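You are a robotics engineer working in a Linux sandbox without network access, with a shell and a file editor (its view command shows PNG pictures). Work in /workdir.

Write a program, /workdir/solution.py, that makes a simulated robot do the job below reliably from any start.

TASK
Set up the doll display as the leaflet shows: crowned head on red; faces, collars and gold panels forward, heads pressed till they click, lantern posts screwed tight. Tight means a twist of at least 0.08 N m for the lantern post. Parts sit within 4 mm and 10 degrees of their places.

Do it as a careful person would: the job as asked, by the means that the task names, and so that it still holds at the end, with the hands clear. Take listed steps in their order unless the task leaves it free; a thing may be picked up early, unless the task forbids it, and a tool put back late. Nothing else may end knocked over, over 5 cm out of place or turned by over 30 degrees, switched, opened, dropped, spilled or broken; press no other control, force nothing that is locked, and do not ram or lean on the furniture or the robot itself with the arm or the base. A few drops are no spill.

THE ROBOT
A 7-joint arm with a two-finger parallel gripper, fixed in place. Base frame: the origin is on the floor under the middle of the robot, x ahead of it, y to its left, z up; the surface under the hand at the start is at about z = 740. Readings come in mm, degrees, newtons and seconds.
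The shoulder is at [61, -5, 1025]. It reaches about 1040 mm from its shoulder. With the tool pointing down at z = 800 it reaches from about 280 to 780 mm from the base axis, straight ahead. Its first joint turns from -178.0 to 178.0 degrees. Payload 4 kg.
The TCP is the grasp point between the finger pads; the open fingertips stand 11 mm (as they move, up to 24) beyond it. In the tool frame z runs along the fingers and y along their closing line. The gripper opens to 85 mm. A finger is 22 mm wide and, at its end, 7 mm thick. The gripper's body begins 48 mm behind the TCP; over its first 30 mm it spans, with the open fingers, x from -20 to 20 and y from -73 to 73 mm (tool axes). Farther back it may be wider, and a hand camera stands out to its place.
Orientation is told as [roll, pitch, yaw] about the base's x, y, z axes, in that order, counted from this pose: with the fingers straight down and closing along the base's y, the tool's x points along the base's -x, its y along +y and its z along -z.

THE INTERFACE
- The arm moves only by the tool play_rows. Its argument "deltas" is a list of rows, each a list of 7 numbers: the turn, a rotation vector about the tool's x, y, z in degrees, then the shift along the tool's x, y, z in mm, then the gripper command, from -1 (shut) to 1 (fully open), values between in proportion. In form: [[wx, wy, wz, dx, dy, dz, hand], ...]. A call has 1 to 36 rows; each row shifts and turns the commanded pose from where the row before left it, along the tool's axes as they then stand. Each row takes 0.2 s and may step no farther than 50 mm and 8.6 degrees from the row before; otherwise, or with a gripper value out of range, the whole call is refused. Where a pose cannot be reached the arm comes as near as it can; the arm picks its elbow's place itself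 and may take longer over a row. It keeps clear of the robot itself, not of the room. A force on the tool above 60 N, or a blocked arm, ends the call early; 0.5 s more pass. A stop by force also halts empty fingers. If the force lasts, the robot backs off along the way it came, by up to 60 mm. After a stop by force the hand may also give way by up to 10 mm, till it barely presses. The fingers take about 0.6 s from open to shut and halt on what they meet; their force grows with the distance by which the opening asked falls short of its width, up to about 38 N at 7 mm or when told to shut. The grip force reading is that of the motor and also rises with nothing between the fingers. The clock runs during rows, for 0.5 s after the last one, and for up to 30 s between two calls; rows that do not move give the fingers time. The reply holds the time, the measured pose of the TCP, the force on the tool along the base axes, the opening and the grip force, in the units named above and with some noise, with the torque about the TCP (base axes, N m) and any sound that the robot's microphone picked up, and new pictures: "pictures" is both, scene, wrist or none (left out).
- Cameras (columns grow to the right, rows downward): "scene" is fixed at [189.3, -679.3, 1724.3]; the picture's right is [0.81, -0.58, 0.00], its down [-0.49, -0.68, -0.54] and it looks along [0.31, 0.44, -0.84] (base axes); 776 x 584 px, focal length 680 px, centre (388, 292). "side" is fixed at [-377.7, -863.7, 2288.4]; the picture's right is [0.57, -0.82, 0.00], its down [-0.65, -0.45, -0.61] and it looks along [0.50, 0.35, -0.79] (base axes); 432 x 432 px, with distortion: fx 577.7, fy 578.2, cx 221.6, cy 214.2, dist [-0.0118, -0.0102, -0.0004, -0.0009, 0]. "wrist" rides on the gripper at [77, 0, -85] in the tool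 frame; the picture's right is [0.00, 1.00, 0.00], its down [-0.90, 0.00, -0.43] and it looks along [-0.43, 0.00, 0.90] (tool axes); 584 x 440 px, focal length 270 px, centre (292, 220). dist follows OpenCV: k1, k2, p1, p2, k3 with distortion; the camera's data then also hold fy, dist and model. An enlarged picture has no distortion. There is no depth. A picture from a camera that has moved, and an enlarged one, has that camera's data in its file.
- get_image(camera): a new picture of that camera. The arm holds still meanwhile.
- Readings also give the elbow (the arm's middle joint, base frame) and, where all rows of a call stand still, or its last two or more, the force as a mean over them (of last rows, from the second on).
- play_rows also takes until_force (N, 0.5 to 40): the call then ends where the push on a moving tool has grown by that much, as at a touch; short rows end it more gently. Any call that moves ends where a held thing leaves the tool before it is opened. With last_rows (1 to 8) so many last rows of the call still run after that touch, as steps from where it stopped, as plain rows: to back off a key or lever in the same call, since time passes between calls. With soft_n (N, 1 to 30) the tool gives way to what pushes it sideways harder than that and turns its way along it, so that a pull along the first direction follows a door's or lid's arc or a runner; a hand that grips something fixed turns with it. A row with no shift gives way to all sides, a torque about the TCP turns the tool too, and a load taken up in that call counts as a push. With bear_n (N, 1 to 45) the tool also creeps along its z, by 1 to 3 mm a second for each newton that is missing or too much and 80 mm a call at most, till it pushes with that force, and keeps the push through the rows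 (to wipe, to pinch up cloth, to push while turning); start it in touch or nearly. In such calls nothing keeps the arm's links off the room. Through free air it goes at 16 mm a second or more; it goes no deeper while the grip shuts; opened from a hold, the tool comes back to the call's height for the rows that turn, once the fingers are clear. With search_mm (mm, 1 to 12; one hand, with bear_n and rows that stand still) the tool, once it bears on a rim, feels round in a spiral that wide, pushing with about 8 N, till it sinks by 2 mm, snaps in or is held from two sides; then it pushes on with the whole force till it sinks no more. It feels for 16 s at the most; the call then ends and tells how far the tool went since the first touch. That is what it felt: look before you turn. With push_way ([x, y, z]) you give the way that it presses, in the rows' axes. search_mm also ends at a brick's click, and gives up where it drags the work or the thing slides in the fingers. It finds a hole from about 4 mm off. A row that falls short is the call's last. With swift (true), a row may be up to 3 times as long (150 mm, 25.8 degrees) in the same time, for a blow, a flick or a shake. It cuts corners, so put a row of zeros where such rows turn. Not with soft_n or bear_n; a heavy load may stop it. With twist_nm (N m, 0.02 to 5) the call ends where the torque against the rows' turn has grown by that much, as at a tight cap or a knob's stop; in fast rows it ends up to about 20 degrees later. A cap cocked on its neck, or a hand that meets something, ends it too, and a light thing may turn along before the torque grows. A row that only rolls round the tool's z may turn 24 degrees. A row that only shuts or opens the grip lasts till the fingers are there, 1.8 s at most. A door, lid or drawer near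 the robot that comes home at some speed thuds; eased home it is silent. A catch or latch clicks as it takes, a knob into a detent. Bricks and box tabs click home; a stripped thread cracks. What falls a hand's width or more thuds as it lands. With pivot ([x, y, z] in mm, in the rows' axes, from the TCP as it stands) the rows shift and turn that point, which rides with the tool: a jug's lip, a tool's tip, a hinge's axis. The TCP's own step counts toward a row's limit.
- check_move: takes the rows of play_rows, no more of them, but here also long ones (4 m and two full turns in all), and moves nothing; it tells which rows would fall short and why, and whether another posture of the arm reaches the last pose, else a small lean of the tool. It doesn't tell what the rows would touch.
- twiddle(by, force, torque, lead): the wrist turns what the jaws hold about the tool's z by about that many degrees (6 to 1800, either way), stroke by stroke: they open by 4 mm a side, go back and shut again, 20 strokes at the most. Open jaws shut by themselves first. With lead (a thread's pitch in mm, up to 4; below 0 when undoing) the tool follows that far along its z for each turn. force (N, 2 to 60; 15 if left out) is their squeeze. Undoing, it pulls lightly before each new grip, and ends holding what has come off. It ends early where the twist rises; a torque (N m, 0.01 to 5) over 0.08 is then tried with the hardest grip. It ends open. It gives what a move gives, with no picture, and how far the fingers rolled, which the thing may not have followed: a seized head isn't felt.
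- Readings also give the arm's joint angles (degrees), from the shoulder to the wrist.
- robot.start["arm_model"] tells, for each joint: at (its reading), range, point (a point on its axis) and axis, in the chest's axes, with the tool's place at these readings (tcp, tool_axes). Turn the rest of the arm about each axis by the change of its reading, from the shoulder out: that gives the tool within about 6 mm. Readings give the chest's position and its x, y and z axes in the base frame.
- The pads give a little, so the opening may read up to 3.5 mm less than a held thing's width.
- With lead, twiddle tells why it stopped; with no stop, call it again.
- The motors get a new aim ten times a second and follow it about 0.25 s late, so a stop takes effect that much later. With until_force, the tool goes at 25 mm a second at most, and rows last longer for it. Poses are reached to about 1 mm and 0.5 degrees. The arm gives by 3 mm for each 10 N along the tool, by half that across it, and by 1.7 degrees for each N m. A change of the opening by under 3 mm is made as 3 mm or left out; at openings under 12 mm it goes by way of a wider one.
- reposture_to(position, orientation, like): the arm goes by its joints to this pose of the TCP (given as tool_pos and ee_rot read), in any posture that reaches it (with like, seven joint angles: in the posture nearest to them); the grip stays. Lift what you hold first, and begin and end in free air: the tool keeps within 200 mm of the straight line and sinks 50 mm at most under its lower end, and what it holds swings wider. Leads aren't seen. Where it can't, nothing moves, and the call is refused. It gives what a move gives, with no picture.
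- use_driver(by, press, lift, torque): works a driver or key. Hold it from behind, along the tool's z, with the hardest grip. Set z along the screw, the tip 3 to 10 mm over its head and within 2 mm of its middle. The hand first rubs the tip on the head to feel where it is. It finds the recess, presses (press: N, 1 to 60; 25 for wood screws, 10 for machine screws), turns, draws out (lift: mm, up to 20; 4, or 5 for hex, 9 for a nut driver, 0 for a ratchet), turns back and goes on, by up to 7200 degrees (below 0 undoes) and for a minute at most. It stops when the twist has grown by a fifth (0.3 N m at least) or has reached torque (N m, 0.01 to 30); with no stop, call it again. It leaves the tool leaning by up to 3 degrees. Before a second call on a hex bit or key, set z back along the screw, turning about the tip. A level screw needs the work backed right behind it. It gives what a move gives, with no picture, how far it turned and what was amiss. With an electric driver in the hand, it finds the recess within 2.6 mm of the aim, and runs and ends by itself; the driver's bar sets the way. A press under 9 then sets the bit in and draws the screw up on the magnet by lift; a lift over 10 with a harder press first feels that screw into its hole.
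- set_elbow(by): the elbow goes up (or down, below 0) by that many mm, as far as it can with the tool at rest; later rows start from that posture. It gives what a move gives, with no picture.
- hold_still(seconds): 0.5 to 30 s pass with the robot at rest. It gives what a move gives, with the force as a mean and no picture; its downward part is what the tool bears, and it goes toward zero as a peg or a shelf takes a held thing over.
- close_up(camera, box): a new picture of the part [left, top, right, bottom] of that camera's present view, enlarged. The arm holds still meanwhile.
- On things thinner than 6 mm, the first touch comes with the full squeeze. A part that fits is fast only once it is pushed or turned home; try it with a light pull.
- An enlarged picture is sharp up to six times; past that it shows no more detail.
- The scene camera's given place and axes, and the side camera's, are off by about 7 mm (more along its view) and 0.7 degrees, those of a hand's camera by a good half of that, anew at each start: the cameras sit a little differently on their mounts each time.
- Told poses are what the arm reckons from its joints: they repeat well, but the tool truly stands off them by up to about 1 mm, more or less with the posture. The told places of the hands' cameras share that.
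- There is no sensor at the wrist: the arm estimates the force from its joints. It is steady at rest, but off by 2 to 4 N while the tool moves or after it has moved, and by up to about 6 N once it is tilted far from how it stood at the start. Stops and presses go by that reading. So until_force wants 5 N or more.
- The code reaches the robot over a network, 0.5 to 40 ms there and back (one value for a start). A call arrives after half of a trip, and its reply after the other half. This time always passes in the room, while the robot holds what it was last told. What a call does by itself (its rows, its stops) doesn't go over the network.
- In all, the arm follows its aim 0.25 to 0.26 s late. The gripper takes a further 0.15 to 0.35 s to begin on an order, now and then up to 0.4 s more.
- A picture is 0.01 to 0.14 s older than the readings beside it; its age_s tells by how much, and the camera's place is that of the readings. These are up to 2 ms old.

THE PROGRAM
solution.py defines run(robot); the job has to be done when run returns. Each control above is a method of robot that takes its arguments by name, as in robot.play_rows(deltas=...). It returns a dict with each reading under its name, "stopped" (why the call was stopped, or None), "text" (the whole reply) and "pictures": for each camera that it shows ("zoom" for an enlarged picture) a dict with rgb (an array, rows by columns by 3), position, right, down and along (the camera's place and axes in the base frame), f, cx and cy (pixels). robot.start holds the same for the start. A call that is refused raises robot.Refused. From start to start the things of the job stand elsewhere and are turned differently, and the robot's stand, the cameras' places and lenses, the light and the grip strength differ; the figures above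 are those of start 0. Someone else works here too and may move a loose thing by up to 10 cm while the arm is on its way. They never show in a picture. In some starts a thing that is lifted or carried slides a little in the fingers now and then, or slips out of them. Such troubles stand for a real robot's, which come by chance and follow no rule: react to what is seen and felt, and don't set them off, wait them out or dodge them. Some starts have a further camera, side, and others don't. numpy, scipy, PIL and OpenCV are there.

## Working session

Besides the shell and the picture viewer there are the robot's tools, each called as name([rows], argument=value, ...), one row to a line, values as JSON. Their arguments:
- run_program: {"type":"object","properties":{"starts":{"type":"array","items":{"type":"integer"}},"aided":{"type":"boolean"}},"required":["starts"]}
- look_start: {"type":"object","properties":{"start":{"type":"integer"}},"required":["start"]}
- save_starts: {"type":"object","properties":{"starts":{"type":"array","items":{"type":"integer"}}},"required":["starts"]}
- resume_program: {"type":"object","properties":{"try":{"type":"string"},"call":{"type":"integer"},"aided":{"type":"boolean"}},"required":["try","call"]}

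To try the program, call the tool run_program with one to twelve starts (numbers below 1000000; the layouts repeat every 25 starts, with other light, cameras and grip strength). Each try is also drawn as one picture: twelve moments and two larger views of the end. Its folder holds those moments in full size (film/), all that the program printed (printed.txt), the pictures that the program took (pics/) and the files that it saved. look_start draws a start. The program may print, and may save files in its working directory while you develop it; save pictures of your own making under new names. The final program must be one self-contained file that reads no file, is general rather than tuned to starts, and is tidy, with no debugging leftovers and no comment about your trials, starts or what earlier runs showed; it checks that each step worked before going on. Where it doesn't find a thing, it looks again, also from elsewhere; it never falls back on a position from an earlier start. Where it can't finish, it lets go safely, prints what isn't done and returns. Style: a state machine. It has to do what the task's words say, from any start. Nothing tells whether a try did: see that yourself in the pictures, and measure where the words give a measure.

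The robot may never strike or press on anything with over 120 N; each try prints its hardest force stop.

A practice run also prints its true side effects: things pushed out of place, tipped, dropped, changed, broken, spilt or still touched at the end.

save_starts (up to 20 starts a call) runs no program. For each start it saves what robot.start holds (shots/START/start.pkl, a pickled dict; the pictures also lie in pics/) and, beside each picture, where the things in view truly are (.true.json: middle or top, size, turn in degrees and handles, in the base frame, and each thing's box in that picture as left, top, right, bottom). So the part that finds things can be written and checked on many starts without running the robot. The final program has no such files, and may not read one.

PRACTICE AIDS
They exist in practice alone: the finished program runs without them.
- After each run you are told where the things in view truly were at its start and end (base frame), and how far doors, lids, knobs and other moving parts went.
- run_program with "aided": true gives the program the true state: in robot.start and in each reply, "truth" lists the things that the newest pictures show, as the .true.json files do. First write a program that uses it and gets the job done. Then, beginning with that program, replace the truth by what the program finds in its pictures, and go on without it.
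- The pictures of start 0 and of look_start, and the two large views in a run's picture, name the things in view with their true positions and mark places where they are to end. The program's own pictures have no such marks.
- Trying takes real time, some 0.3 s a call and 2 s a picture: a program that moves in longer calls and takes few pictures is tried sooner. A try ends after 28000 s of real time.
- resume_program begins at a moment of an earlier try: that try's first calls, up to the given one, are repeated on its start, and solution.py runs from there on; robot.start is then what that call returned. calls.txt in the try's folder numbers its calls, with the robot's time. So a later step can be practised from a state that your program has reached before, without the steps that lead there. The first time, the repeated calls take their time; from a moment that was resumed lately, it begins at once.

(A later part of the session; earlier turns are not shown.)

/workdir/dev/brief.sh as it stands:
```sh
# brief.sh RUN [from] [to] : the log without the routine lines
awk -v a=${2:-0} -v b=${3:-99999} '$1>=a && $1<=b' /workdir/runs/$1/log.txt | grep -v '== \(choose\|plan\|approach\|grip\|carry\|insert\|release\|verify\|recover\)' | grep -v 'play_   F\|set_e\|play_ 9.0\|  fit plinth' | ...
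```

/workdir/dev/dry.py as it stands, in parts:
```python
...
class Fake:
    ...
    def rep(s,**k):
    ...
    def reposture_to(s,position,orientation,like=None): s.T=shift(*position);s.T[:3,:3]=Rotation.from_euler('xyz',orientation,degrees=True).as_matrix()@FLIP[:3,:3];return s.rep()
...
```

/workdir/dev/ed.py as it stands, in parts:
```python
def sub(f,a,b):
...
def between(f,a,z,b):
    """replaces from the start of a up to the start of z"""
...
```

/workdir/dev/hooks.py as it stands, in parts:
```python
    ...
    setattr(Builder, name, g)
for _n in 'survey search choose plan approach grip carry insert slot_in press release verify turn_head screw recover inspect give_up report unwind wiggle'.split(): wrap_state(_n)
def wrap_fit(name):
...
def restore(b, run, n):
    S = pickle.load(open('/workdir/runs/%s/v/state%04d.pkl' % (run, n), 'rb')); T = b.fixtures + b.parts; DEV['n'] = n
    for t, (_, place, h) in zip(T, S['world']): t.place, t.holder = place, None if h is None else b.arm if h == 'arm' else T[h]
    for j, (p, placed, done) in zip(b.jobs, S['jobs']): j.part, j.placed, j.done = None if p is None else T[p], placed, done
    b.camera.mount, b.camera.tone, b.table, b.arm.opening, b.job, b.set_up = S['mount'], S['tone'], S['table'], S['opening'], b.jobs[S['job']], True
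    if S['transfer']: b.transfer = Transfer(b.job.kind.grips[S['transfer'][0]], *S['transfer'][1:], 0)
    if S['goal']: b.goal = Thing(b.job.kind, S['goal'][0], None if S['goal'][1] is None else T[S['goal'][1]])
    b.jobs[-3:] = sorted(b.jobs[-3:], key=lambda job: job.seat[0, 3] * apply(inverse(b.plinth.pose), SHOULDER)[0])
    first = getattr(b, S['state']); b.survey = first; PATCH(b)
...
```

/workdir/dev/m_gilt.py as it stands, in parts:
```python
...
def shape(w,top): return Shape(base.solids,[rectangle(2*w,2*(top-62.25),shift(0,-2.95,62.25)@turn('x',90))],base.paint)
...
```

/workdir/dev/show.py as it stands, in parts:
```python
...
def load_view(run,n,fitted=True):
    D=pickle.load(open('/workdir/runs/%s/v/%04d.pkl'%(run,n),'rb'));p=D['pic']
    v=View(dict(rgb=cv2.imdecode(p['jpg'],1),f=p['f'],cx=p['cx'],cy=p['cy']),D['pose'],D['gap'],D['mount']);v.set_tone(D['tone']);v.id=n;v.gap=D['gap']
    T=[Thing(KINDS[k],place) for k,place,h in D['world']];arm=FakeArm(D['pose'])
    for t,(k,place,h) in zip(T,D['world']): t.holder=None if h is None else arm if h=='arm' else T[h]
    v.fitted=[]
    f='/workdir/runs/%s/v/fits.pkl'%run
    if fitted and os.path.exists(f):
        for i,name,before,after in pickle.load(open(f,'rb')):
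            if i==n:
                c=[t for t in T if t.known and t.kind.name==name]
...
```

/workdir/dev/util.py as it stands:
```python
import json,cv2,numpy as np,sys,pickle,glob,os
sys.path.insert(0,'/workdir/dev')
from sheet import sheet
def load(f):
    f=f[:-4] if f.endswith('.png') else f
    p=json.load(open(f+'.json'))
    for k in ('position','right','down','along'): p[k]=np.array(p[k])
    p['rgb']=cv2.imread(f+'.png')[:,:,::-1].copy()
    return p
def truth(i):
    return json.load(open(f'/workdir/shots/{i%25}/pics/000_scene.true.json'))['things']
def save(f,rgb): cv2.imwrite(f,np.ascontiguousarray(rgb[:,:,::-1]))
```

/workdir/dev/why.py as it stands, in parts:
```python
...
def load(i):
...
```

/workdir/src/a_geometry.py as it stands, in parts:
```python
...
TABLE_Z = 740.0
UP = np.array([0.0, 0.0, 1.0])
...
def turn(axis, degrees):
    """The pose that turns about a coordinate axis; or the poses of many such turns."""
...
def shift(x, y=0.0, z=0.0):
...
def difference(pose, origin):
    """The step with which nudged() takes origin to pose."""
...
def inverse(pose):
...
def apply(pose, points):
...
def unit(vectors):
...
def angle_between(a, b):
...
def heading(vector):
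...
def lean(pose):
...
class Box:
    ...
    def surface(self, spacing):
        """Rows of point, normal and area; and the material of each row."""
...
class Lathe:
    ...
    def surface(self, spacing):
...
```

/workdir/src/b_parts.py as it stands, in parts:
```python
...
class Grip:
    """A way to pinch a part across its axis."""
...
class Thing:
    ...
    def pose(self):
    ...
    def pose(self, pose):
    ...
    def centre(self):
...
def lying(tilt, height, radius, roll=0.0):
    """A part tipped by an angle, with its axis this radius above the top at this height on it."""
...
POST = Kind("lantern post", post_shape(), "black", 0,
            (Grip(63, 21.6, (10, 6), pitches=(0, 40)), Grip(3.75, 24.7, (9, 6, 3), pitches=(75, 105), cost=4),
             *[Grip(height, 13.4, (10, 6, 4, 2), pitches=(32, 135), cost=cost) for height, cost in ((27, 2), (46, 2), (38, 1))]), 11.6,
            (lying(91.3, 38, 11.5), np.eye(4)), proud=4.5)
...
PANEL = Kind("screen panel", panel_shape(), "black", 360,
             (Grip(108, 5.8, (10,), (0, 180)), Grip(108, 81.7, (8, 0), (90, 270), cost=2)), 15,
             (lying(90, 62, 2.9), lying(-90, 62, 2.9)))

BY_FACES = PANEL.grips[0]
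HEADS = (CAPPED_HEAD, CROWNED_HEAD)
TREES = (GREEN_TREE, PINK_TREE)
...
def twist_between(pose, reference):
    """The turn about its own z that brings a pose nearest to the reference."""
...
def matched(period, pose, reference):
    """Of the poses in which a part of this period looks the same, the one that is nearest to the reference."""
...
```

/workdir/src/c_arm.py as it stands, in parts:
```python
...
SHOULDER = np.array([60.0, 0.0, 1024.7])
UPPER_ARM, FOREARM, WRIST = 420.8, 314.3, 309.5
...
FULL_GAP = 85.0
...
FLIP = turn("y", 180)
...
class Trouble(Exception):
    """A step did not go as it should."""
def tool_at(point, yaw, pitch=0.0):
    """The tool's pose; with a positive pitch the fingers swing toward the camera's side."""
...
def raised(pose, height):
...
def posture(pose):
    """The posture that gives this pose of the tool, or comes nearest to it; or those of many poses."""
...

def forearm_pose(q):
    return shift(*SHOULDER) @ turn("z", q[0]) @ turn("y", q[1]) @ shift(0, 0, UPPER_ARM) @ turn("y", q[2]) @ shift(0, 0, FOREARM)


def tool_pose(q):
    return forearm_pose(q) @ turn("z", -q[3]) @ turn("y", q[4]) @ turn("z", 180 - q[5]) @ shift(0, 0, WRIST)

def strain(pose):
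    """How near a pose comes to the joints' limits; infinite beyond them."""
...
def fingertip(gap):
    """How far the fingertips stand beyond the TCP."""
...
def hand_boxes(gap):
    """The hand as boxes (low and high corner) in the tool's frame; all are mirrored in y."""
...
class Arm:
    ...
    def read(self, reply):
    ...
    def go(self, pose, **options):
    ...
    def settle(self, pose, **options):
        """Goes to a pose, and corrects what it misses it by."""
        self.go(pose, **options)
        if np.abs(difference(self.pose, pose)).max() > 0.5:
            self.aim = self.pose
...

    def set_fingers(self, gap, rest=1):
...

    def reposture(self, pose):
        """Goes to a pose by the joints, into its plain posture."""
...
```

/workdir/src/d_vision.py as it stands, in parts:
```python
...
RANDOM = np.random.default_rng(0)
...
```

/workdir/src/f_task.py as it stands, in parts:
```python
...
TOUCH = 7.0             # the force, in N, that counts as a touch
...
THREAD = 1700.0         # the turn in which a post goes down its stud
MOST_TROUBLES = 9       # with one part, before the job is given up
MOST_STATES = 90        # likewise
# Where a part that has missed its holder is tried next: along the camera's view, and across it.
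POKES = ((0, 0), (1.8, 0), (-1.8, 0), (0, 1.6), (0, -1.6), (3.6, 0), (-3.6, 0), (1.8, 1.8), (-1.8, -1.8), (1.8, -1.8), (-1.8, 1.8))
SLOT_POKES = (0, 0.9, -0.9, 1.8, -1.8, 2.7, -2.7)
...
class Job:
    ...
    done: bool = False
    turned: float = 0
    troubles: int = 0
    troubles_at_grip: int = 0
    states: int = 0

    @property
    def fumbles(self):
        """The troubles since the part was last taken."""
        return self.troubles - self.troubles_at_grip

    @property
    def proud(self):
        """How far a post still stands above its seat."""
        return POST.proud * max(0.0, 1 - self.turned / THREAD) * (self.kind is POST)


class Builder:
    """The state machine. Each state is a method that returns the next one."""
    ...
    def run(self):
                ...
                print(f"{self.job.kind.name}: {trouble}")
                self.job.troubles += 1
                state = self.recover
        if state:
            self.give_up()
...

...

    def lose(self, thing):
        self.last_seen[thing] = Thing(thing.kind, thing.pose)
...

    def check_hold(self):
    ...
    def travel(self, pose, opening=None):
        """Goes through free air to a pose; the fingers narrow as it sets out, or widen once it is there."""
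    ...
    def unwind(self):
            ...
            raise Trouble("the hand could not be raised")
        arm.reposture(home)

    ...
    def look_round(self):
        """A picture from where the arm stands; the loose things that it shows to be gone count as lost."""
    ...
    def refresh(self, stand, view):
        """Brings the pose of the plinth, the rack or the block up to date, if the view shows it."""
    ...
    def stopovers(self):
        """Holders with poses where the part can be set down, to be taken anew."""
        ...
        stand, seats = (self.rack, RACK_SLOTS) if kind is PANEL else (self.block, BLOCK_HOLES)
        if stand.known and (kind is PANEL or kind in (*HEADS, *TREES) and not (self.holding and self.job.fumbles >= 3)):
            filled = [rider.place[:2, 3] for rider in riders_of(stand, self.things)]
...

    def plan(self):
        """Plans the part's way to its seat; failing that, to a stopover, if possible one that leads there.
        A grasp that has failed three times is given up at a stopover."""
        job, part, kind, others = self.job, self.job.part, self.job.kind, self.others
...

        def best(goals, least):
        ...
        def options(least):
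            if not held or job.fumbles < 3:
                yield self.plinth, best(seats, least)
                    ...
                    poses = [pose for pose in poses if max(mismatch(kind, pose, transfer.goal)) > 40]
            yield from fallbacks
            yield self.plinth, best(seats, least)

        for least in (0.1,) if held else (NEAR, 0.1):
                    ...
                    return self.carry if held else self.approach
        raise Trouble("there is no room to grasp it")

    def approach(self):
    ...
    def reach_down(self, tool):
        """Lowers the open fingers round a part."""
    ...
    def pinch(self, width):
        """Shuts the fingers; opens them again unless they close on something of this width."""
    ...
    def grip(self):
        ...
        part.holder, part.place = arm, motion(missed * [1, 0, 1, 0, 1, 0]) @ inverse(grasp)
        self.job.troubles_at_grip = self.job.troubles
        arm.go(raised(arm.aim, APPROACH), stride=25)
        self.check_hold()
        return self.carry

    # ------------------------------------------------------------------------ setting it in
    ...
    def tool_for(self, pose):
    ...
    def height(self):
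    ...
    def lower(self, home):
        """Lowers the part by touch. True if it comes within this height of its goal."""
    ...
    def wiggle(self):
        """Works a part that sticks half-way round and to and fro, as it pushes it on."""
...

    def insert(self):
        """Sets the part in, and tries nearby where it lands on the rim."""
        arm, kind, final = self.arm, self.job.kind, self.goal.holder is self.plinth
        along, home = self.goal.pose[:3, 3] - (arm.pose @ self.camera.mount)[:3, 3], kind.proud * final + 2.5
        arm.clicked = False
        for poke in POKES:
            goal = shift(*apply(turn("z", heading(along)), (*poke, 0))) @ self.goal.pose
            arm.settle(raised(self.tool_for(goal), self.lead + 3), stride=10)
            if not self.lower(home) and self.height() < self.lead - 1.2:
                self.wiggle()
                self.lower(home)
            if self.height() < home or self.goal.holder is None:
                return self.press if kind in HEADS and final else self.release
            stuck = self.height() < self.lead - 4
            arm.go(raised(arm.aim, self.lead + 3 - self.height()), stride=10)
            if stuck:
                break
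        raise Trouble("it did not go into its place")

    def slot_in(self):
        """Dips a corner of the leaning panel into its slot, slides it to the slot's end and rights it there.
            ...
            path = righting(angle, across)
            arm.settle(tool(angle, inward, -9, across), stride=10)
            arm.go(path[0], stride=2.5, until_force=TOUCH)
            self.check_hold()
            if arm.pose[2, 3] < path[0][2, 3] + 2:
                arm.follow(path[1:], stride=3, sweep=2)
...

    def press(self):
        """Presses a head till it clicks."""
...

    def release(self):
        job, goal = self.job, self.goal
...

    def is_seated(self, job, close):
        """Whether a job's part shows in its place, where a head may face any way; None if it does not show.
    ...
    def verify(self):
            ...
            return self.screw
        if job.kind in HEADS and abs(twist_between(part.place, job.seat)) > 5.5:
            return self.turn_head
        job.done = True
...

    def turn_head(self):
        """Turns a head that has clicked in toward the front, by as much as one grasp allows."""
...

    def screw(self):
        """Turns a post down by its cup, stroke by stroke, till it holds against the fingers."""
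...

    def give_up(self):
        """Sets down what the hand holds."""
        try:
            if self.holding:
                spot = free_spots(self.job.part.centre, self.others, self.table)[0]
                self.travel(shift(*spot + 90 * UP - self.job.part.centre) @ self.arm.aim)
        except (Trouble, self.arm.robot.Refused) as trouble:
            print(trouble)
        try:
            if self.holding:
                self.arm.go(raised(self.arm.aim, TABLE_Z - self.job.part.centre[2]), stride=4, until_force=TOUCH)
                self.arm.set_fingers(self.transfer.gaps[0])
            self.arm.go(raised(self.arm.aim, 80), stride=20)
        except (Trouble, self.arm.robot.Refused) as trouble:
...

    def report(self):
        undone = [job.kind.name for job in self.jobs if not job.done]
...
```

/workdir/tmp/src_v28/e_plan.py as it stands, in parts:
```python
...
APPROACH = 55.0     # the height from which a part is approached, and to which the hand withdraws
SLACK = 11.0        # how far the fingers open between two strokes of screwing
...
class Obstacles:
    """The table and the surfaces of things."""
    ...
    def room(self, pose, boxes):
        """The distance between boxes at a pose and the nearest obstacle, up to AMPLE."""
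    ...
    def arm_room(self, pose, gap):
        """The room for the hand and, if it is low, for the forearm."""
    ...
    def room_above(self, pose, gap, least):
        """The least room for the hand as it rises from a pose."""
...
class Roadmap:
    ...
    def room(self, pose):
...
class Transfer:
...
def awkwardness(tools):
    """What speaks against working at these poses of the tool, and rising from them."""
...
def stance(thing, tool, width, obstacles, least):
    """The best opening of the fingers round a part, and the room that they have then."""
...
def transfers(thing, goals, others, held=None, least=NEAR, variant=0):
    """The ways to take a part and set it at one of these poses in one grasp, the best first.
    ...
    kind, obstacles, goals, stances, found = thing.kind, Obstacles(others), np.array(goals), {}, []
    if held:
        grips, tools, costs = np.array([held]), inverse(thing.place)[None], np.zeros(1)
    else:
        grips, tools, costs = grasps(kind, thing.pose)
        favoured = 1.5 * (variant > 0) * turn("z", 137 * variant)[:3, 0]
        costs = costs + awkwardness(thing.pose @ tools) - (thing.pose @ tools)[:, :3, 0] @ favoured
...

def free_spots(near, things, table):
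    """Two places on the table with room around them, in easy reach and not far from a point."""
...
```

View /tmp/s.png

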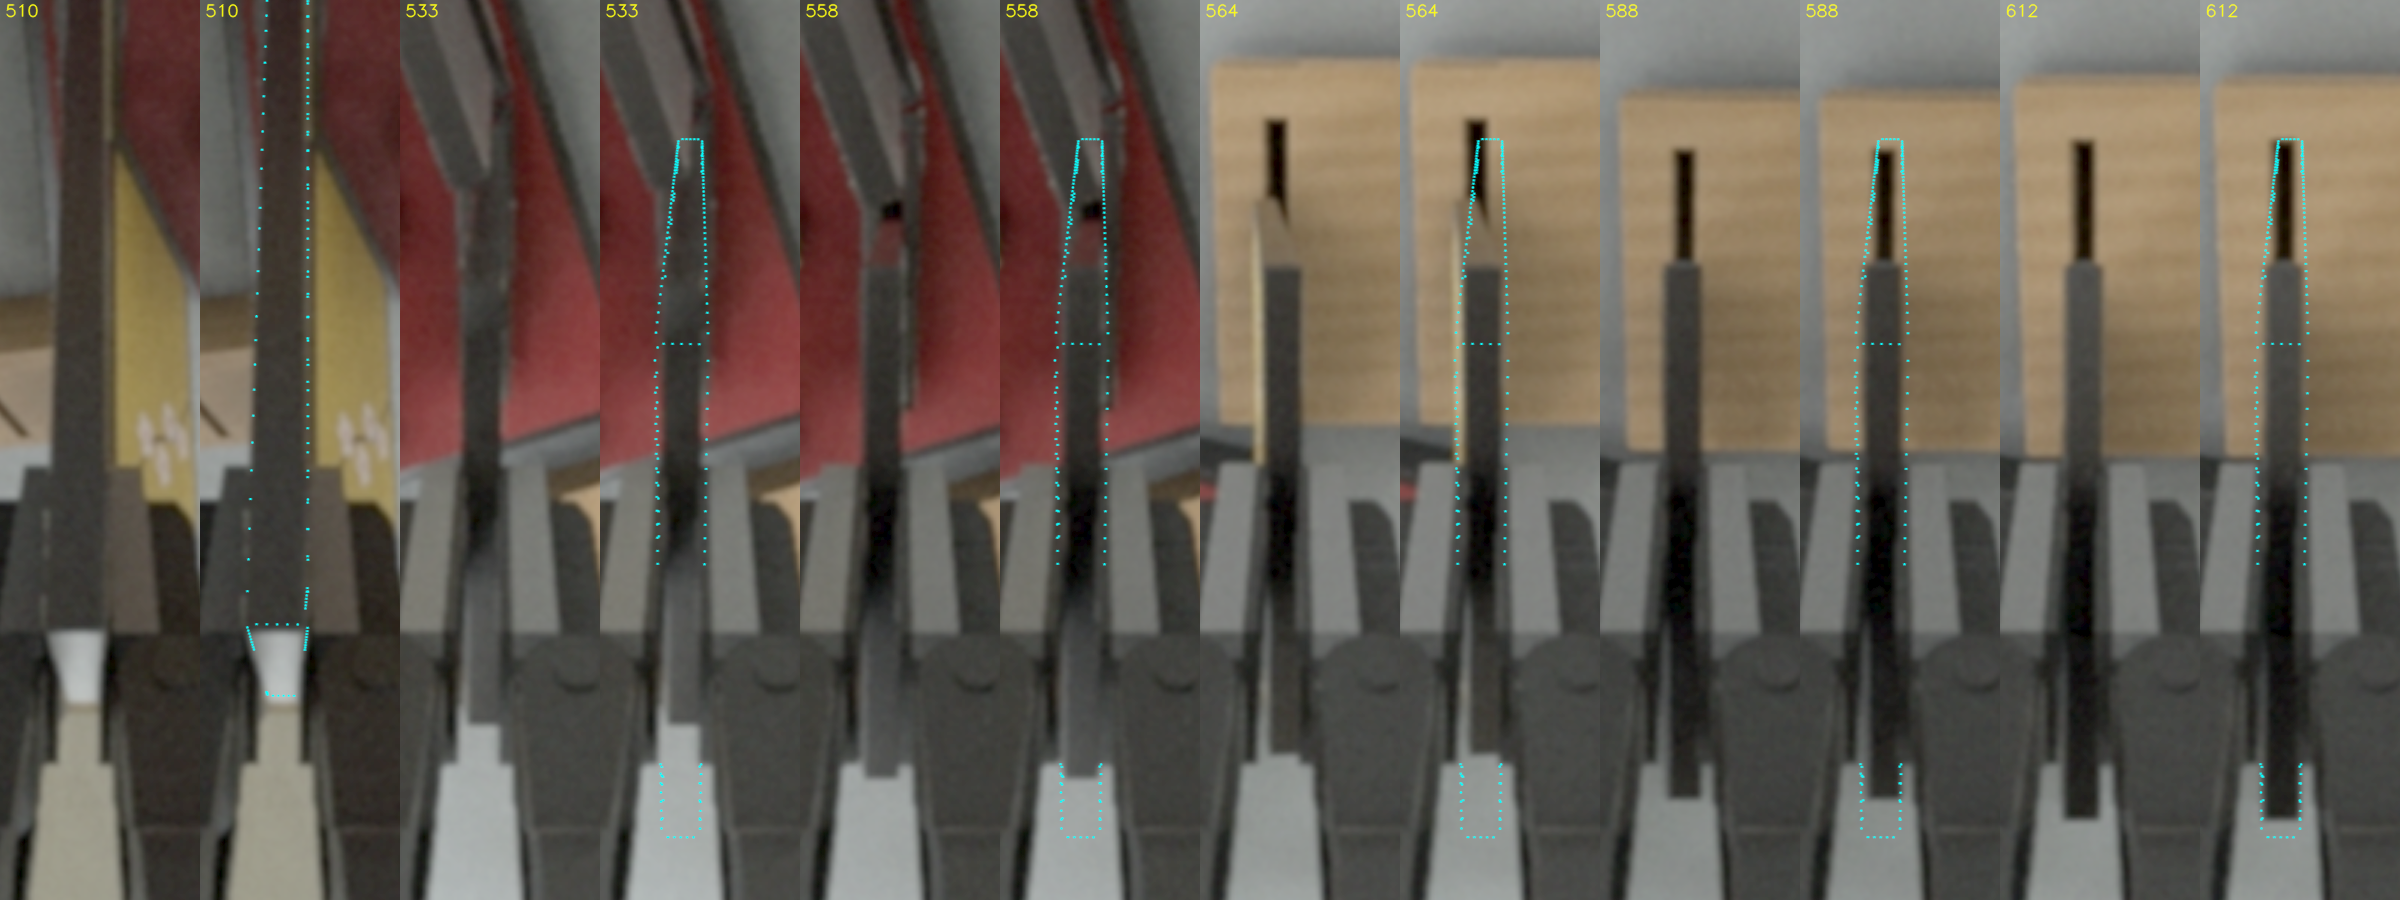

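```bash
cd /workdir
bash dev/brief.sh 031_start107 380 412 | head -40; cat dev/why.py | head -40; cat dev/dry.py; cat dev/lib.py
```

```text
 380 633 fit_held capped head q=0.63 [-0.1 -0.1 -0.1 0.2 -0.3 0 ]
 383 636 7.0 [-0.2 0 4.3 -0.1 0.1 -0.2] F [1.5, -0.6, 1.5] gap 28.8 
 383 638 == press capped head
 384 638 18 [0.4 0.7 -0.5 0 -0.1 -0.3] F [-3.9, -1.0, 14.3] gap 28.8 HEARD snap 
 390 648 best_fit plinth q=0.71 [0.2 0.5 0 0 0 0 ]
 391 648 fit capped head q=0.69 [0.5 0.2 0.4 0.6 -0.6 1.8]
 391 648 plan table w 29.4 gaps (42.4, 51.4) cost 7.0 tilt 21 21 cpu 6.9
 393 658 best_fit crowned head q=0.68 [1.2 -1.4 -0.2 -3. 1.5 -0.8]
 394 658 pinpoint crowned head q=0.8 [0. -0.3 0.3 -1.9 1.4 -0.3]
 394 658 plan table w 29.4 gaps (42.4, 36.4) cost 9.1 tilt 23 23 cpu 12.6
 396 672 best_fit crowned head q=0.69 [0.1 0.4 0 2.1 -0.9 0.4]
 397 672 pinpoint crowned head q=0.83 [-0. -0.1 0.1 -2.1 0.8 -0.4]
 405 682 fit_held crowned head q=0.65 [-0.7 -1.2 -6. -0.4 2.5 6.7]
 405 682 !! Trouble('there is no room to grasp it') 
 405 682 !! Trouble('there is no room to grasp it') 
 405 682 !! Trouble('there is no room to grasp it') 
 405 682 !! Trouble('there is no room to grasp it') 
 405 682 !! Trouble('there is no room to grasp it') 
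 405 682 !! Trouble('there is no room to grasp it') 
 405 682 !! Trouble('there is no room to grasp it') 
 405 682 !! Trouble('there is no room to grasp it') 
 405 682 !! Trouble('there is no room to grasp it') 
 405 682 !! Trouble('there is no room to grasp it') 
 405 682 == give_up crowned head
 407 684 7.0 [19.6 15.7 -4.4 -5.5 4.2 -1.7] F [1.1, -1.0, 4.0] gap 28.8 
 409 692 == report crowned head
 409 692 end real 852 cpu 71
from dry import *
LUT=cv2.applyColorMap(np.arange(256,dtype=np.uint8)[None],cv2.COLORMAP_TURBO)[0].tolist()
def load(i):
    D,state=pickle.load(open('/workdir/tmp/fail%d.pkl'%i,'rb'));T=[Thing(KINDS[k],p) for k,p in D['world']];part=T[D['part']]
    return D,state,T,part,[t for t in T if t is not part]
def topview(T,centre,tools=(),half=150,px=300):
    im=np.full((px,px,3),150,np.uint8);s=px/2/half;P=[]
    for t in T:
        p,_,_,m=t.kind.shape.surface(2.0 if t.kind.shape.radius<100 else 4.0);P.append(np.c_[apply(t.pose,p),[hash(x)%7 for x in m]])
    P=np.vstack(P);P=P[np.argsort(P[:,2])];to=lambda p:(np.array([-(p[...,1]-centre[1]),-(p[...,0]-centre[0])]).T*s+px/2).astype(np.int32)
    for q,p in zip(to(P),P):
        if 0<=q.min() and q.max()<px: cv2.circle(im,tuple(q),2,LUT[int(np.clip((p[2]-740)*2,0,255))],-1)
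    for tool,gap in tools:
        for lo,hi in hand_boxes(gap):
            for sd in (1,-1):
                C=np.array(list(itertools.product(*zip(lo,hi))))*[1,sd,1];cv2.polylines(im,[cv2.convexHull(to(apply(tool,C)))],True,(255,255,255),1)
    cv2.arrowedLine(im,(25,25),tuple((25+(to(SHOULDER)-px/2)/np.linalg.norm(to(SHOULDER)-px/2)*22).astype(int)),(0,0,0),2);return im
def best_rooms(part,pose,O):
    grips,tools,costs=grasps(part.kind,pose);ok=np.isfinite(awkwardness(pose@tools));out=[]
    for g,G in list(zip(grips[ok],tools[ok]))[::max(1,ok.sum()//400)]:
        for d in g.depths:
            T=pose@G@shift(0,0,d-g.depths[0]);gap,room=stance(Thing(part.kind,pose),T,g.width,O,-25);out.append((room,gap,d,T))
    return sorted(out,key=lambda o:-o[0])
if __name__=='__main__':
    from show import tile
    ims=[]
    for a in sys.argv[1:]:
        seed,i=map(int,a.split(':'));b=build(i,seed);P=print;import dry;dry.print=lambda *a,**k:None;dry.MOST_TROUBLES=3;b.run()
        D,state,T,part,others=load(i);O=Obstacles(others);seat=T[0].pose@D['seat']
        if state=='plan':
            R=best_rooms(part,part.pose,O)
            print(a,part.kind.name,'r %.0f'%np.linalg.norm((part.centre-SHOULDER)[:2]),len(R),[(round(float(r),1),g,d,round(180-lean(t))) for r,g,d,t in R[:4]])
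            ims.append(topview(T,part.centre,[(R[0][3],R[0][1])] if R else [],250))
        else:
            print(a,state,part.kind.name,'aim',D['aim'][:3,3],posture(D['aim']),'gap',D['gap'])
            ims.append(topview(T,D['aim'][:3,3],[(D['aim'],35)],250))
        cv2.putText(ims[-1],'%s %s'%(a,part.kind.name),(60,20),0,.5,(0,0,0),1,cv2.LINE_AA)
    cv2.imwrite('/tmp/s.png',tile(ims,4))
"""dry.py [seed] layouts... : the state machine on a kinematic robot with perfect sight. seed>0 scatters the loose parts anew"""
import os;os.environ['OMP_NUM_THREADS']=os.environ['OPENBLAS_NUM_THREADS']='1'
import sys,glob,pickle,time,traceback
for f in sorted(glob.glob('/workdir/src/[a-f]_*.py')): exec(compile(open(f).read(),f,'exec'))
np.set_printoptions(precision=1,suppress=True,linewidth=170)
KINDS={k.name:k for k in list(globals().values()) if isinstance(k,Kind)}
WORLDS=pickle.load(open('/workdir/tmp/worlds.pkl','rb'));RNG=np.random.default_rng(0);VERBOSE=os.environ.get('V')
class Fake:
    class Refused(Exception): pass
    def __init__(s):
        s.T=tool_at((540,0,1110),180,20);s.gap=85;s.clock=0;s.rolled=0;s.least=(99,'');s.start=s.rep()
    def rep(s,**k):
        return {'clock':s.clock,'tool_pos':list(s.T[:3,3]),'ee_rot':list(Rotation.from_matrix((s.T@FLIP)[:3,:3]).as_euler('xyz',degrees=True)),'contact_force':[0,0,0],'torque':[0,0,0.3*(s.gap<25 and s.rolled>2*1500)],'finger_gap':s.gap,'joint angles':list(np.insert(posture(s.T),2,0)),'stopped':None,**k}
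    def play_rows(s,deltas,until_force=None,**k):
        b=s.b;s.clock+=.5;others=Obstacles([t for t in b.things if t is not b.job.part])
        for d in deltas:
            assert np.linalg.norm(d[3:6])<=50 and (np.linalg.norm(d[:3])<=8.6 or (np.abs(d[:2]).max()<1e-3 and abs(d[2])<=24)),d
            T=s.T@motion(np.r_[d[3:6],d[:3]]);q=posture(T);s.clock+=.2
            if q[2]<3 or q[2]>147 or q[4]>119 or abs(q[5])>180: return s.rep(**{'out of reach':1})
            if b.state=='slot_in' and until_force and not getattr(s,'dip',0)==b.job.states+1000*id(b.job): s.dip=b.job.states+1000*id(b.job);b.lean=round(lean(T@b.job.part.place))
            s.T=T;s.gap=(d[6]+1)*42.5
            if s.gap<1: s.gap=POST.grips[0].width if b.state=='screw' else b.transfer.grip.width
            s.rolled=(s.rolled+np.linalg.norm(d[:3]))*(b.state=='screw')
            s.least=min(s.least,(round(float(others.arm_room(T,s.gap)),1),b.state+' '+b.job.kind.name))
            if until_force and b.holding:
                h=(T@b.job.part.place)[2,3]-b.goal.pose[2,3]-b.job.kind.proud*(b.goal.holder is b.plinth and until_force<15)
                if h<0: s.T=raised(T,-h);return s.rep(stopped='force',heard='snap' if until_force>15 else None)
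        return s.rep()
    def set_elbow(s,by): return s.rep()
    def reposture_to(s,position,orientation,like=None): s.T=shift(*position);s.T[:3,:3]=Rotation.from_euler('xyz',orientation,degrees=True).as_matrix()@FLIP[:3,:3];return s.rep()
def jiggle(t,s): t.pose=t.pose if t.holder is not None and not isinstance(t.holder,Arm) else nudged(t.pose,RNG.normal(size=6)*s)
def fit(*a,**k): return 0.8
def fit_held(part,*a): jiggle(part,[.4,.4,.4,.5,.5,.3]);return .8
Camera.wide=Camera.zoom=lambda *a:None
Builder.look_round=lambda s:None
Builder.refresh=lambda s,t,v:t and jiggle(t,[.3,.3,0,0,0,.1])
Builder.identify=lambda s,t,v:jiggle(t,[.5,.5,0,0,0,.3])
Builder.is_seated=lambda *a:True
def spin(*a): pass
_fv=front_views;FV=[]
def front_views(t,*a):
    r=_fv(t,*a);d=(inverse(t.pose)@r[0]@CAMERA)[:3,3]-t.kind.shape.centre;FV.append('%d@%d'%(angle_between(d,UP),bearing(*d[:2])));return r
def wrap_state(name):
    f=getattr(Builder,name)
    def g(self):
        self.state=name
        try: r=f(self)
        except Exception as e:
            self.notes.append('!%s %s: %s'%(name,self.job.kind.name,e))
            if not isinstance(e,Trouble): traceback.print_exc()
            if not hasattr(self,'first'): self.first=1;pickle.dump((dump(self),name),open('/workdir/tmp/fail%d.pkl'%self.layout,'wb'))
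            raise
        if name=='plan':
            tr=self.transfer;t=[round(180-lean(p@tr.grasp)) for p in (self.job.part.pose,tr.goal)]
            if VERBOSE: print(self.job.kind.name,self.goal.holder and self.goal.holder.kind.name,t,'cost %.1f'%tr.cost,tr.gaps)
        if name=='slot_in': self.notes.append('lean %d%s'%(self.lean,'w'*(self.transfer.grip.width>50)))
        if name=='release' and self.goal.holder is not self.plinth: self.notes.append('park %s %s'%(self.job.kind.name[-5:],self.goal.holder.kind.name if self.goal.holder else round(lean(self.goal.pose))))
        return r
    setattr(Builder,name,g)
for n in 'choose plan approach grip carry insert slot_in press release verify screw recover inspect give_up'.split(): wrap_state(n)
def dump(b):
    T=b.fixtures+b.parts
    return dict(world=[(t.kind.name,t.pose) for t in T],part=b.job.part and T.index(b.job.part),seat=b.job.seat,aim=b.arm.aim,gap=b.arm.gap,table=b.table,holding=b.holding,transfer=b.transfer and (b.transfer.grasp,b.transfer.goal,b.transfer.gaps))
def build(i,seed=0):
    w,table,_=WORLDS[i];r=Fake();b=r.b=Builder(r);b.table,b.set_up,b.notes,b.layout=table,True,[],i;b.survey=b.choose;w=list(w);rng=np.random.default_rng(seed*100+i)
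    for t in b.fixtures+b.parts:
        if t.kind is not PANEL: k=[n for n,_ in w].index(t.kind.name);t.place=w.pop(k)[1]
    b.jobs[-3:] = sorted(b.jobs[-3:], key=lambda job: job.seat[0, 3] * apply(inverse(b.plinth.pose), SHOULDER)[0])
    for t in b.parts if seed else ():
        if t.kind is not PANEL:
            P=t.place;others=KDTree(Obstacles([o for o in b.things if o is not t]).points[:,:2])
            for _ in range(30):
                t.place=nudged(P,[*rng.uniform(-60,60,2),0,0,0,rng.uniform(-180,180)]);pts=apply(t.place,t.kind.shape.hull)
                if others.query(Obstacles([t]).points[:,:2])[0].min()>15 and inset(table,t.centre)>40 and 270<np.linalg.norm((t.centre-SHOULDER)[:2])<800: break
            else: t.place=P
    return b
if __name__=='__main__':
    seed=int(sys.argv[1]);print_=print
    for i in map(int,sys.argv[2:]):
        b=build(i,seed);t0=time.process_time();print=print_ if VERBOSE else lambda *a,**k:None
        b.run();print=print_;notes=[n if (c:=b.notes.count(n))==1 else '%s x%d'%(n,c) for n in dict.fromkeys(b.notes)]
        print(i,'ok' if all(j.done for j in b.jobs) else 'FAIL','sim %d cpu %d'%(b.arm.robot.clock,time.process_time()-t0),'least',*b.arm.robot.least,'|','; '.join(notes),'front',*FV,flush=True);FV.clear()
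import sys,time;sys.path.insert(0,'/workdir/dev')
from util import *
for f in sorted(glob.glob(os.environ.get('SRC','/workdir/src')+'/[a-e]_*.py')): exec(compile(open(f).read(),f,'exec'))
np.set_printoptions(precision=2,suppress=True,linewidth=170)
KN={'doll plinth':PLINTH,'screen panel':PANEL,'rush mat':MAT,'blue doll body':BLUE_BODY,'red doll body':RED_BODY,'tree tub':TUB,'green toy tree':GREEN_TREE,'pink toy tree':PINK_TREE,'lantern globe':GLOBE,'capped doll head':CAPPED_HEAD,'lantern post':POST}
def draw(view,things,scale=1.0,names=False):
    im=cv2.resize(view.rgb[:,:,::-1].astype(np.uint8),None,fx=scale,fy=scale,interpolation=cv2.INTER_CUBIC).copy()
    for t in things:
        if apply(view.local,t.centre)[2]<20: continue
        X=apply(t.pose,t.kind.shape.edges(apply(inverse(t.pose),view.eye))[0]);X=X[view.shows(X,[o for o in things if o is not t and may_hide(o,t,view.eye)])]
        for p in (view.project(X)+.5)*scale-.5: cv2.circle(im,tuple(np.round(p*16).astype(int)),9,(255,255,0),-1,cv2.LINE_AA,4)
        if names and len(X): cv2.putText(im,t.kind.name[:7],tuple((view.project(t.centre)*scale+[10,-10]).astype(int)),0,0.4,(0,255,255),1,cv2.LINE_AA)
    return im
```

```bash
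cd /workdir && cat > dev/t_107.py <<'E'
from why import *
def restore(run,n,view=None):
    S=pickle.load(open('/workdir/runs/%s/v/state%04d.pkl'%(run,n),'rb'));r=Fake();b=r.b=Builder(r);T=b.fixtures+b.parts;b.notes=[];b.layout=99
    W=S['world']
    if view: D=pickle.load(open('/workdir/runs/%s/v/%04d.pkl'%(run,view),'rb'));W=D['world'];r.T=D['pose'];r.gap=D['gap'];b.arm.read(r.rep());b.arm.aim=b.arm.pose
    for t,(_,place,h) in zip(T,W): t.place,t.holder=place,None if h is None else b.arm if h=='arm' else T[h]
    for j,(p,placed,done) in zip(b.jobs,S['jobs']): j.part,j.placed,j.done=None if p is None else T[p],placed,done
    b.camera.mount,b.camera.tone,b.table,b.arm.opening,b.job,b.set_up=S['mount'],S['tone'],S['table'],S['opening'],b.jobs[S['job']],True
    if S['transfer']: b.transfer=Transfer(b.job.kind.grips[S['transfer'][0]],*S['transfer'][1:],0)
    if S['goal']: b.goal=Thing(b.job.kind,S['goal'][0],None if S['goal'][1] is None else T[S['goal'][1]])
    b.survey=b.choose
    return b
if __name__=='__main__':
    import os;print([f for f in sorted(os.listdir('/workdir/runs/031_start107/v')) if 'state' in f][-4:])
    b=restore('031_start107',402,405);h=b.job.part
    print('head in tool',h.place.round(2),'grasp',b.transfer.grasp.round(2),'goal',b.goal.pose.round(2),sep='\n')
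    fits=pickle.load(open('/workdir/runs/031_start107/v/fits.pkl','rb'));f=fits[-1];h.pose=f[3];print(h.place.round(2),apply(h.place,(0,0,15.8)))
    O=Obstacles(b.others)
    for holder,poses in b.stopovers():
        tools=np.array(poses)@inverse(h.place);a=awkwardness(tools)
        print(holder and holder.kind.name,len(poses),np.isfinite(a).sum(),[round(float(O.arm_room(t,29.4)),1) for t in tools[np.isfinite(a)]][:6],[round(float(Obstacles([Thing(h.kind,p)]).room_above(t,42,-9)),1) for p,t in list(zip(np.array(poses)[np.isfinite(a)],tools[np.isfinite(a)]))[:3]])
E
cd dev && python t_107.py; python show.py 031_start107 3 0.9 397 404 405
```

```text
['state0377.pkl', 'state0391.pkl', 'state0402.pkl', 'state0405.pkl']
head in tool
[[  0.2   0.5   0.9 -14.4]
 [  0.3   0.8  -0.5   7.9]
 [ -0.9   0.4   0.   20.8]
 [  0.    0.    0.    1. ]]
grasp
[[ 0.2  0.3 -0.9 19.8]
 [ 0.5  0.8  0.4 -7.8]
 [ 0.9 -0.5 -0.  15.8]
 [ 0.   0.   0.   1. ]]
goal
[[  -0.3   -0.3    0.9  446.3]
 [  -0.6   -0.6   -0.5 -332.1]
 [   0.7   -0.7    0.   754.7]
 [   0.     0.     0.     1. ]]
[[  0.1   0.4   0.9 -15.1]
 [  0.3   0.9  -0.4   6.7]
 [ -0.9   0.3  -0.   14.8]
 [  0.    0.    0.    1. ]] [-0.6  0.5 14.3]
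block 48 0 [] []
None 24 18 [-3.3, -3.3, -3.3, -3.3, -3.3, -3.3] [-4.0, -4.0, -4.0]
None 24 20 [-4.8, -4.8, -4.8, -4.8, -4.8, -4.8] [-5.8, -5.8, -5.8]
None 24 0 [] []
None 24 0 [] []
```

```bash
cd /workdir && cp -r src tmp/src_031 && cat dev/ed.py && cat > tmp/e1.py <<'E'
import sys; sys.path.insert(0,'dev')
from ed import *
# --- arm
sub(C,'''def forearm_pose(q):
    return shift(*SHOULDER) @ turn("z", q[0]) @ turn("y", q[1]) @ shift(0, 0, UPPER_ARM) @ turn("y", q[2]) @ shift(0, 0, FOREARM)


def tool_pose(q):
    return forearm_pose(q) @ turn''','''def forearm_pose(q, third=0.0):
    elbow = shift(*SHOULDER) @ turn("z", q[0]) @ turn("y", q[1]) @ shift(0, 0, UPPER_ARM) @ turn("z", -third)
    return elbow @ turn("y", q[2]) @ shift(0, 0, FOREARM)


def tool_pose(q, third=0.0):
    return forearm_pose(q, third) @ turn''')
s=open(C).read(); s=s[:s.index('    def reposture(self, pose):')]+'''    def reposture(self, q):
        """Goes into a posture by the joints, in short steps."""
        goal = np.insert(q, 2, 0)
        for joints in np.linspace(self.joints, goal, int(np.abs(goal - self.joints).max() / 50) + 2)[1:]:
            pose = tool_pose(np.delete(joints, 2), joints[2])
            orientation = Rotation.from_matrix((pose @ FLIP)[:3, :3]).as_euler("xyz", degrees=True)
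            self.read(self.robot.reposture_to(position=pose[:3, 3].tolist(), orientation=orientation.tolist(), like=joints.tolist()))
            self.aim = self.pose
'''; open(C,'w').write(s)
sub(C,'''        self.go(pose, **options)
        if np.abs(difference(self.pose, pose)).max() > 0.5:''','''        if self.go(pose, **options) and np.abs(difference(self.pose, pose)).max() > 0.5:''')
sub(F,'''        arm.reposture(home)''','''        arm.reposture(posture(home))''')
# --- jobs
sub(F,'''MOST_STATES = 90        # likewise
''','''MOST_STATES = 90        # likewise
MOST_FUMBLES = 3        # troubles in one grasp, before the part is set down and taken anew
''')
sub(F,'''    turned: float = 0
    troubles: int = 0
    troubles_at_grip: int = 0
    states: int = 0

    @property
    def fumbles(self):
        """The troubles since the part was last taken."""
        return self.troubles - self.troubles_at_grip

    @property
    def proud(self):
        """How far a post still stands above its seat."""
        return POST.proud * max(0.0, 1 - self.turned / THREAD) * (self.kind is POST)
''','''    clicked: bool = False
    turned: float = 0
    troubles: int = 0
    fumbles: int = 0
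    states: int = 0

    @property
    def proud(self):
        """How far the part still stands above its seat."""
        return self.kind.proud * (max(0.0, 1 - self.turned / THREAD) if self.kind is POST else not self.clicked)
''')
sub(F,'''                self.job.troubles += 1
''','''                self.job.troubles += 1
                self.job.fumbles += 1
''')
sub(F,'''        if stand.known and (kind is PANEL or kind in (*HEADS, *TREES) and not (self.holding and self.job.fumbles >= 3)):''',
'''        if stand.known and kind in (*HEADS, *TREES, PANEL) and not self.grasp_spent:''')
sub(F,'''    def lose(self, thing):''','''    @property
    def grasp_spent(self):
        return self.holding and self.job.fumbles >= MOST_FUMBLES

    def lose(self, thing):''')
sub(F,'''        """Plans the part's way to its seat; failing that, to a stopover, if possible one that leads there.
        A grasp that has failed three times is given up at a stopover."""''','''        """Plans the part's way to its seat; failing that, to a stopover, if possible one that leads there;
        failing that, just out of its corner."""''')
sub(F,'''            if not held or job.fumbles < 3:''','''            if not self.grasp_spent:''')
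sub(F,'''            yield from fallbacks
            yield self.plinth, best(seats, least)
''','''            yield from fallbacks
''')
sub(F,'''        raise Trouble("there is no room to grasp it")
''','''        if held:
            return self.put_down
        self.transfer, self.goal = plucking(part, others), None
        return self.approach
''')
sub(F,'''        self.job.troubles_at_grip = self.job.troubles
        arm.go(raised(arm.aim, APPROACH), stride=25)
        self.check_hold()
        return self.carry
''','''        self.job.fumbles = 0 if self.goal else MOST_FUMBLES
        arm.go(raised(arm.aim, APPROACH), stride=25)
        self.check_hold()
        return self.carry if self.goal else self.plan
''')
between(F,'''    def insert(self):''','''    def slot_in(self):''','''    def insert(self):
        """Sets the part in, and tries nearby where it lands on the rim. One that has gone in part of the way is left to sink."""
        arm, kind, final = self.arm, self.job.kind, self.goal.holder is self.plinth
        along, home = self.goal.pose[:3, 3] - (arm.pose @ self.camera.mount)[:3, 3], kind.proud * final + 2.5
        arm.clicked = False
        for poke in POKES:
            goal = shift(*apply(turn("z", heading(along)), (*poke, 0))) @ self.goal.pose
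            arm.settle(raised(self.tool_for(goal), self.lead + 3), stride=10, until_force=2 * TOUCH)
            if not self.lower(home) and self.height() < self.lead - 1.2:
                self.wiggle()
                self.lower(home)
            if self.height() < max(home, self.lead - 4.5) or self.goal.holder is None:
                return self.press if kind in HEADS and final else self.release
            arm.go(raised(arm.aim, max(self.lead + 3 - self.height(), 3)), stride=10)
        raise Trouble("it did not go into its place")

''')
sub(F,'''            arm.settle(tool(angle, inward, -9, across), stride=10)
            arm.go(path[0], stride=2.5, until_force=TOUCH)
            self.check_hold()
            if arm.pose[2, 3] < path[0][2, 3] + 2:''','''            arm.settle(tool(angle, inward, -9, across), stride=10, until_force=2 * TOUCH)
            arm.go(path[0], stride=2.5, until_force=TOUCH)
            self.check_hold()
            if arm.pose[2, 3] > tool(angle, inward, -4)[2, 3]:
                self.job.fumbles += MOST_FUMBLES * (grip is BY_FACES)
                break
            if arm.pose[2, 3] < path[0][2, 3] + 2:''')
between(F,'''    def press(self):''','''    def release(self):''','''    def bear_down(self, forces):
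        """Presses the head that the fingers hold till it clicks, with these forces in turn."""
        for force in forces:
            if not self.arm.clicked:
                self.arm.go(raised(self.arm.aim, -12), stride=1.5, until_force=force)
                self.arm.go(raised(self.arm.aim, 1.5))
        self.job.clicked = self.arm.clicked

    def press(self):
        self.bear_down((18, 24))
        return self.release

''')
sub(F,'''    def is_seated(self, job, close):''','''    def put_down(self):
        """Lays the part on a free spot of the table just as it is held, to look for it there."""
        arm, part = self.arm, self.job.part
        spot = free_spots(part.centre, self.others, self.table)[0]
        tool = tool_at(spot, heading(spot - SHOULDER) + 180)
        self.travel(raised(tool, 25 + max(fingertip(arm.gap), apply(part.place, part.kind.shape.hull)[:, 2].max())))
        arm.go(raised(arm.aim, -45), stride=2.5, until_force=TOUCH)
        self.lose(part)
        arm.set_fingers(arm.gap + SLACK)
        arm.go(raised(arm.aim, APPROACH), stride=20)
        return self.search

    def is_seated(self, job, close):''')
sub(F,'''        if job.kind in HEADS and abs(twist_between(part.place, job.seat)) > 5.5:
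            return self.turn_head''','''        if job.kind in HEADS and (not job.clicked or abs(twist_between(part.place, job.seat)) > 5.5):
            return self.adjust_head''')
between(F,'''    def turn_head(self):''','''    def screw(self):''','''    def adjust_head(self):
        """Takes a fresh grasp of a head in its body, turns it toward the front by as much as that allows, and presses it."""
        arm, job, head = self.arm, self.job, self.job.part
        amiss = twist_between(head.place, job.seat)
        goals = ([head.pose @ turn("z", np.clip(amiss, -most, most))] for most in (60, 30, 15))
        transfer = next((transfer for goal in goals for transfer in transfers(head, goal, self.others, variant=job.troubles)), None)
        if transfer is None:
            raise Trouble("there is no room to grasp it in its place")
        self.travel(raised(head.pose @ transfer.grasp, APPROACH), transfer.gaps[0])
        self.refresh(self.plinth, self.look_round())
        if self.last_seen:
            return self.search
        self.reach_down(head.pose @ transfer.grasp)
        self.pinch(transfer.grip.width)
        head.pose = matched(0, head.pose, transfer.goal)
        arm.go(head.pose @ transfer.grasp, sweep=4)
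        arm.clicked = job.clicked
        self.bear_down((18, 24, 30))
        arm.set_fingers(transfer.gaps[1])
        arm.go(raised(arm.aim, APPROACH), stride=20)
        if not job.clicked:
            raise Trouble("it did not click")
        return self.verify

''')
between(F,'''    def give_up(self):''','''    def report(self):''','''    def give_up(self):
        """Sets down what the hand holds, if need be right where it is, and withdraws."""
        arm = self.arm
        with contextlib.suppress(Trouble, arm.robot.Refused):
            if self.holding:
                self.put_down()
        with contextlib.suppress(Trouble, arm.robot.Refused):
            if self.holding:
                arm.go(raised(arm.aim, TABLE_Z - self.job.part.centre[2]), stride=4, until_force=TOUCH)
                arm.set_fingers(arm.gap + SLACK)
            arm.go(raised(arm.aim, 60), stride=20)

''')
sub(B,'''             (lying(90, 62, 2.9), lying(-90, 62, 2.9)))''','''             (np.eye(4), lying(90, 62, 2.9), lying(-90, 62, 2.9)))''')
# --- plucking
sub(E,'''def free_spots(''','''def plucking(thing, others):
    """A way to take a part out of a corner, by any two spots of it that face away from each other."""
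    points, normals, _, _ = thing.kind.shape.surface(4.0)
    first, second = np.nonzero(normals @ normals.T < -0.97)
    across = points[first] - points[second]
    facing = np.minimum(np.sum(unit(across) * normals[first], axis=1), -np.sum(unit(across) * normals[second], axis=1)) > 0.985
    middles, across = apply(thing.pose, (points[first] + points[second])[facing] / 2), across[facing] @ thing.pose[:3, :3].T
    widths = np.linalg.norm(across, axis=1)
    usable = np.flatnonzero((widths > 5) & (widths < FULL_GAP - 2) & (np.abs(across[:, 2]) < 0.75 * widths))
    obstacles, own, options = Obstacles(others), Obstacles([thing]), []
    for k in RANDOM.permutation(usable)[:120]:
        level = turn("z", heading(across[k]) - 90) @ turn("x", 90 - angle_between(across[k], UP))
        for pitch, depth in itertools.product(range(-60, 61, 15), (9, 5, 2.5)):
            tool = shift(*middles[k]) @ level @ turn("y", pitch) @ FLIP @ shift(0, 0, depth - fingertip(widths[k]))
            cost = np.maximum(strain(tool), strain(raised(tool, APPROACH))) + (180 - lean(tool)) / 30 + 6 / depth
            options.append((cost + np.linalg.norm(middles[k] - thing.centre) / 12 + 15 / widths[k], widths[k], depth, tool))
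    found = []
    for cost, width, depth, tool in sorted(options, key=lambda option: option[0]):
        if np.isinf(cost) or len(found) == 12:
            break
        if own.room(tool, hand_boxes(width + 3)) > 0 and (room := stance(thing, tool, width, obstacles, 0.1))[1] > 0:
            grasp = inverse(thing.pose) @ tool
            grip = Grip(apply(grasp, (0, 0, fingertip(width) - depth))[2], width, (depth,))
            found.append(Transfer(grip, grasp, None, (room[0], room[0]), cost + 2 / max(room[1], 0.5)))
    if not found:
        raise Trouble("there is no room to grasp it")
    return min(found, key=lambda transfer: transfer.cost)


def free_spots(''')
E
python tmp/e1.py && sed -i 's/ turn_head / adjust_head put_down /' dev/hooks.py && sed -i 's/release verify screw/release verify adjust_head put_down screw/' dev/dry.py && python dev/dry.py 0 7 | cut -c1-200
```

```text
def sub(f,a,b):
    f='/workdir/'+f; s=open(f).read(); assert s.count(a)==1,(f,s.count(a),a); open(f,'w').write(s.replace(a,b))
def between(f,a,z,b):
    """replaces from the start of a up to the start of z"""
    f='/workdir/'+f; s=open(f).read(); assert s.count(a)==1,(f,s.count(a),a); i=s.index(a); j=s.index(z,i+1) if z else len(s); open(f,'w').write(s[:i]+b+s[j:])
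A,B,C,D,E,F=['src/%s.py'%n for n in 'a_geometry b_parts c_arm d_vision e_plan f_task'.split()]
7 ok sim 620 cpu 11 least 2.7 grip lantern post | park  post 91; park  head block x2; lean 6w; lean 5 x2 front 43@-4 40@2 41@-3 43@-1 41@0 40@3
```

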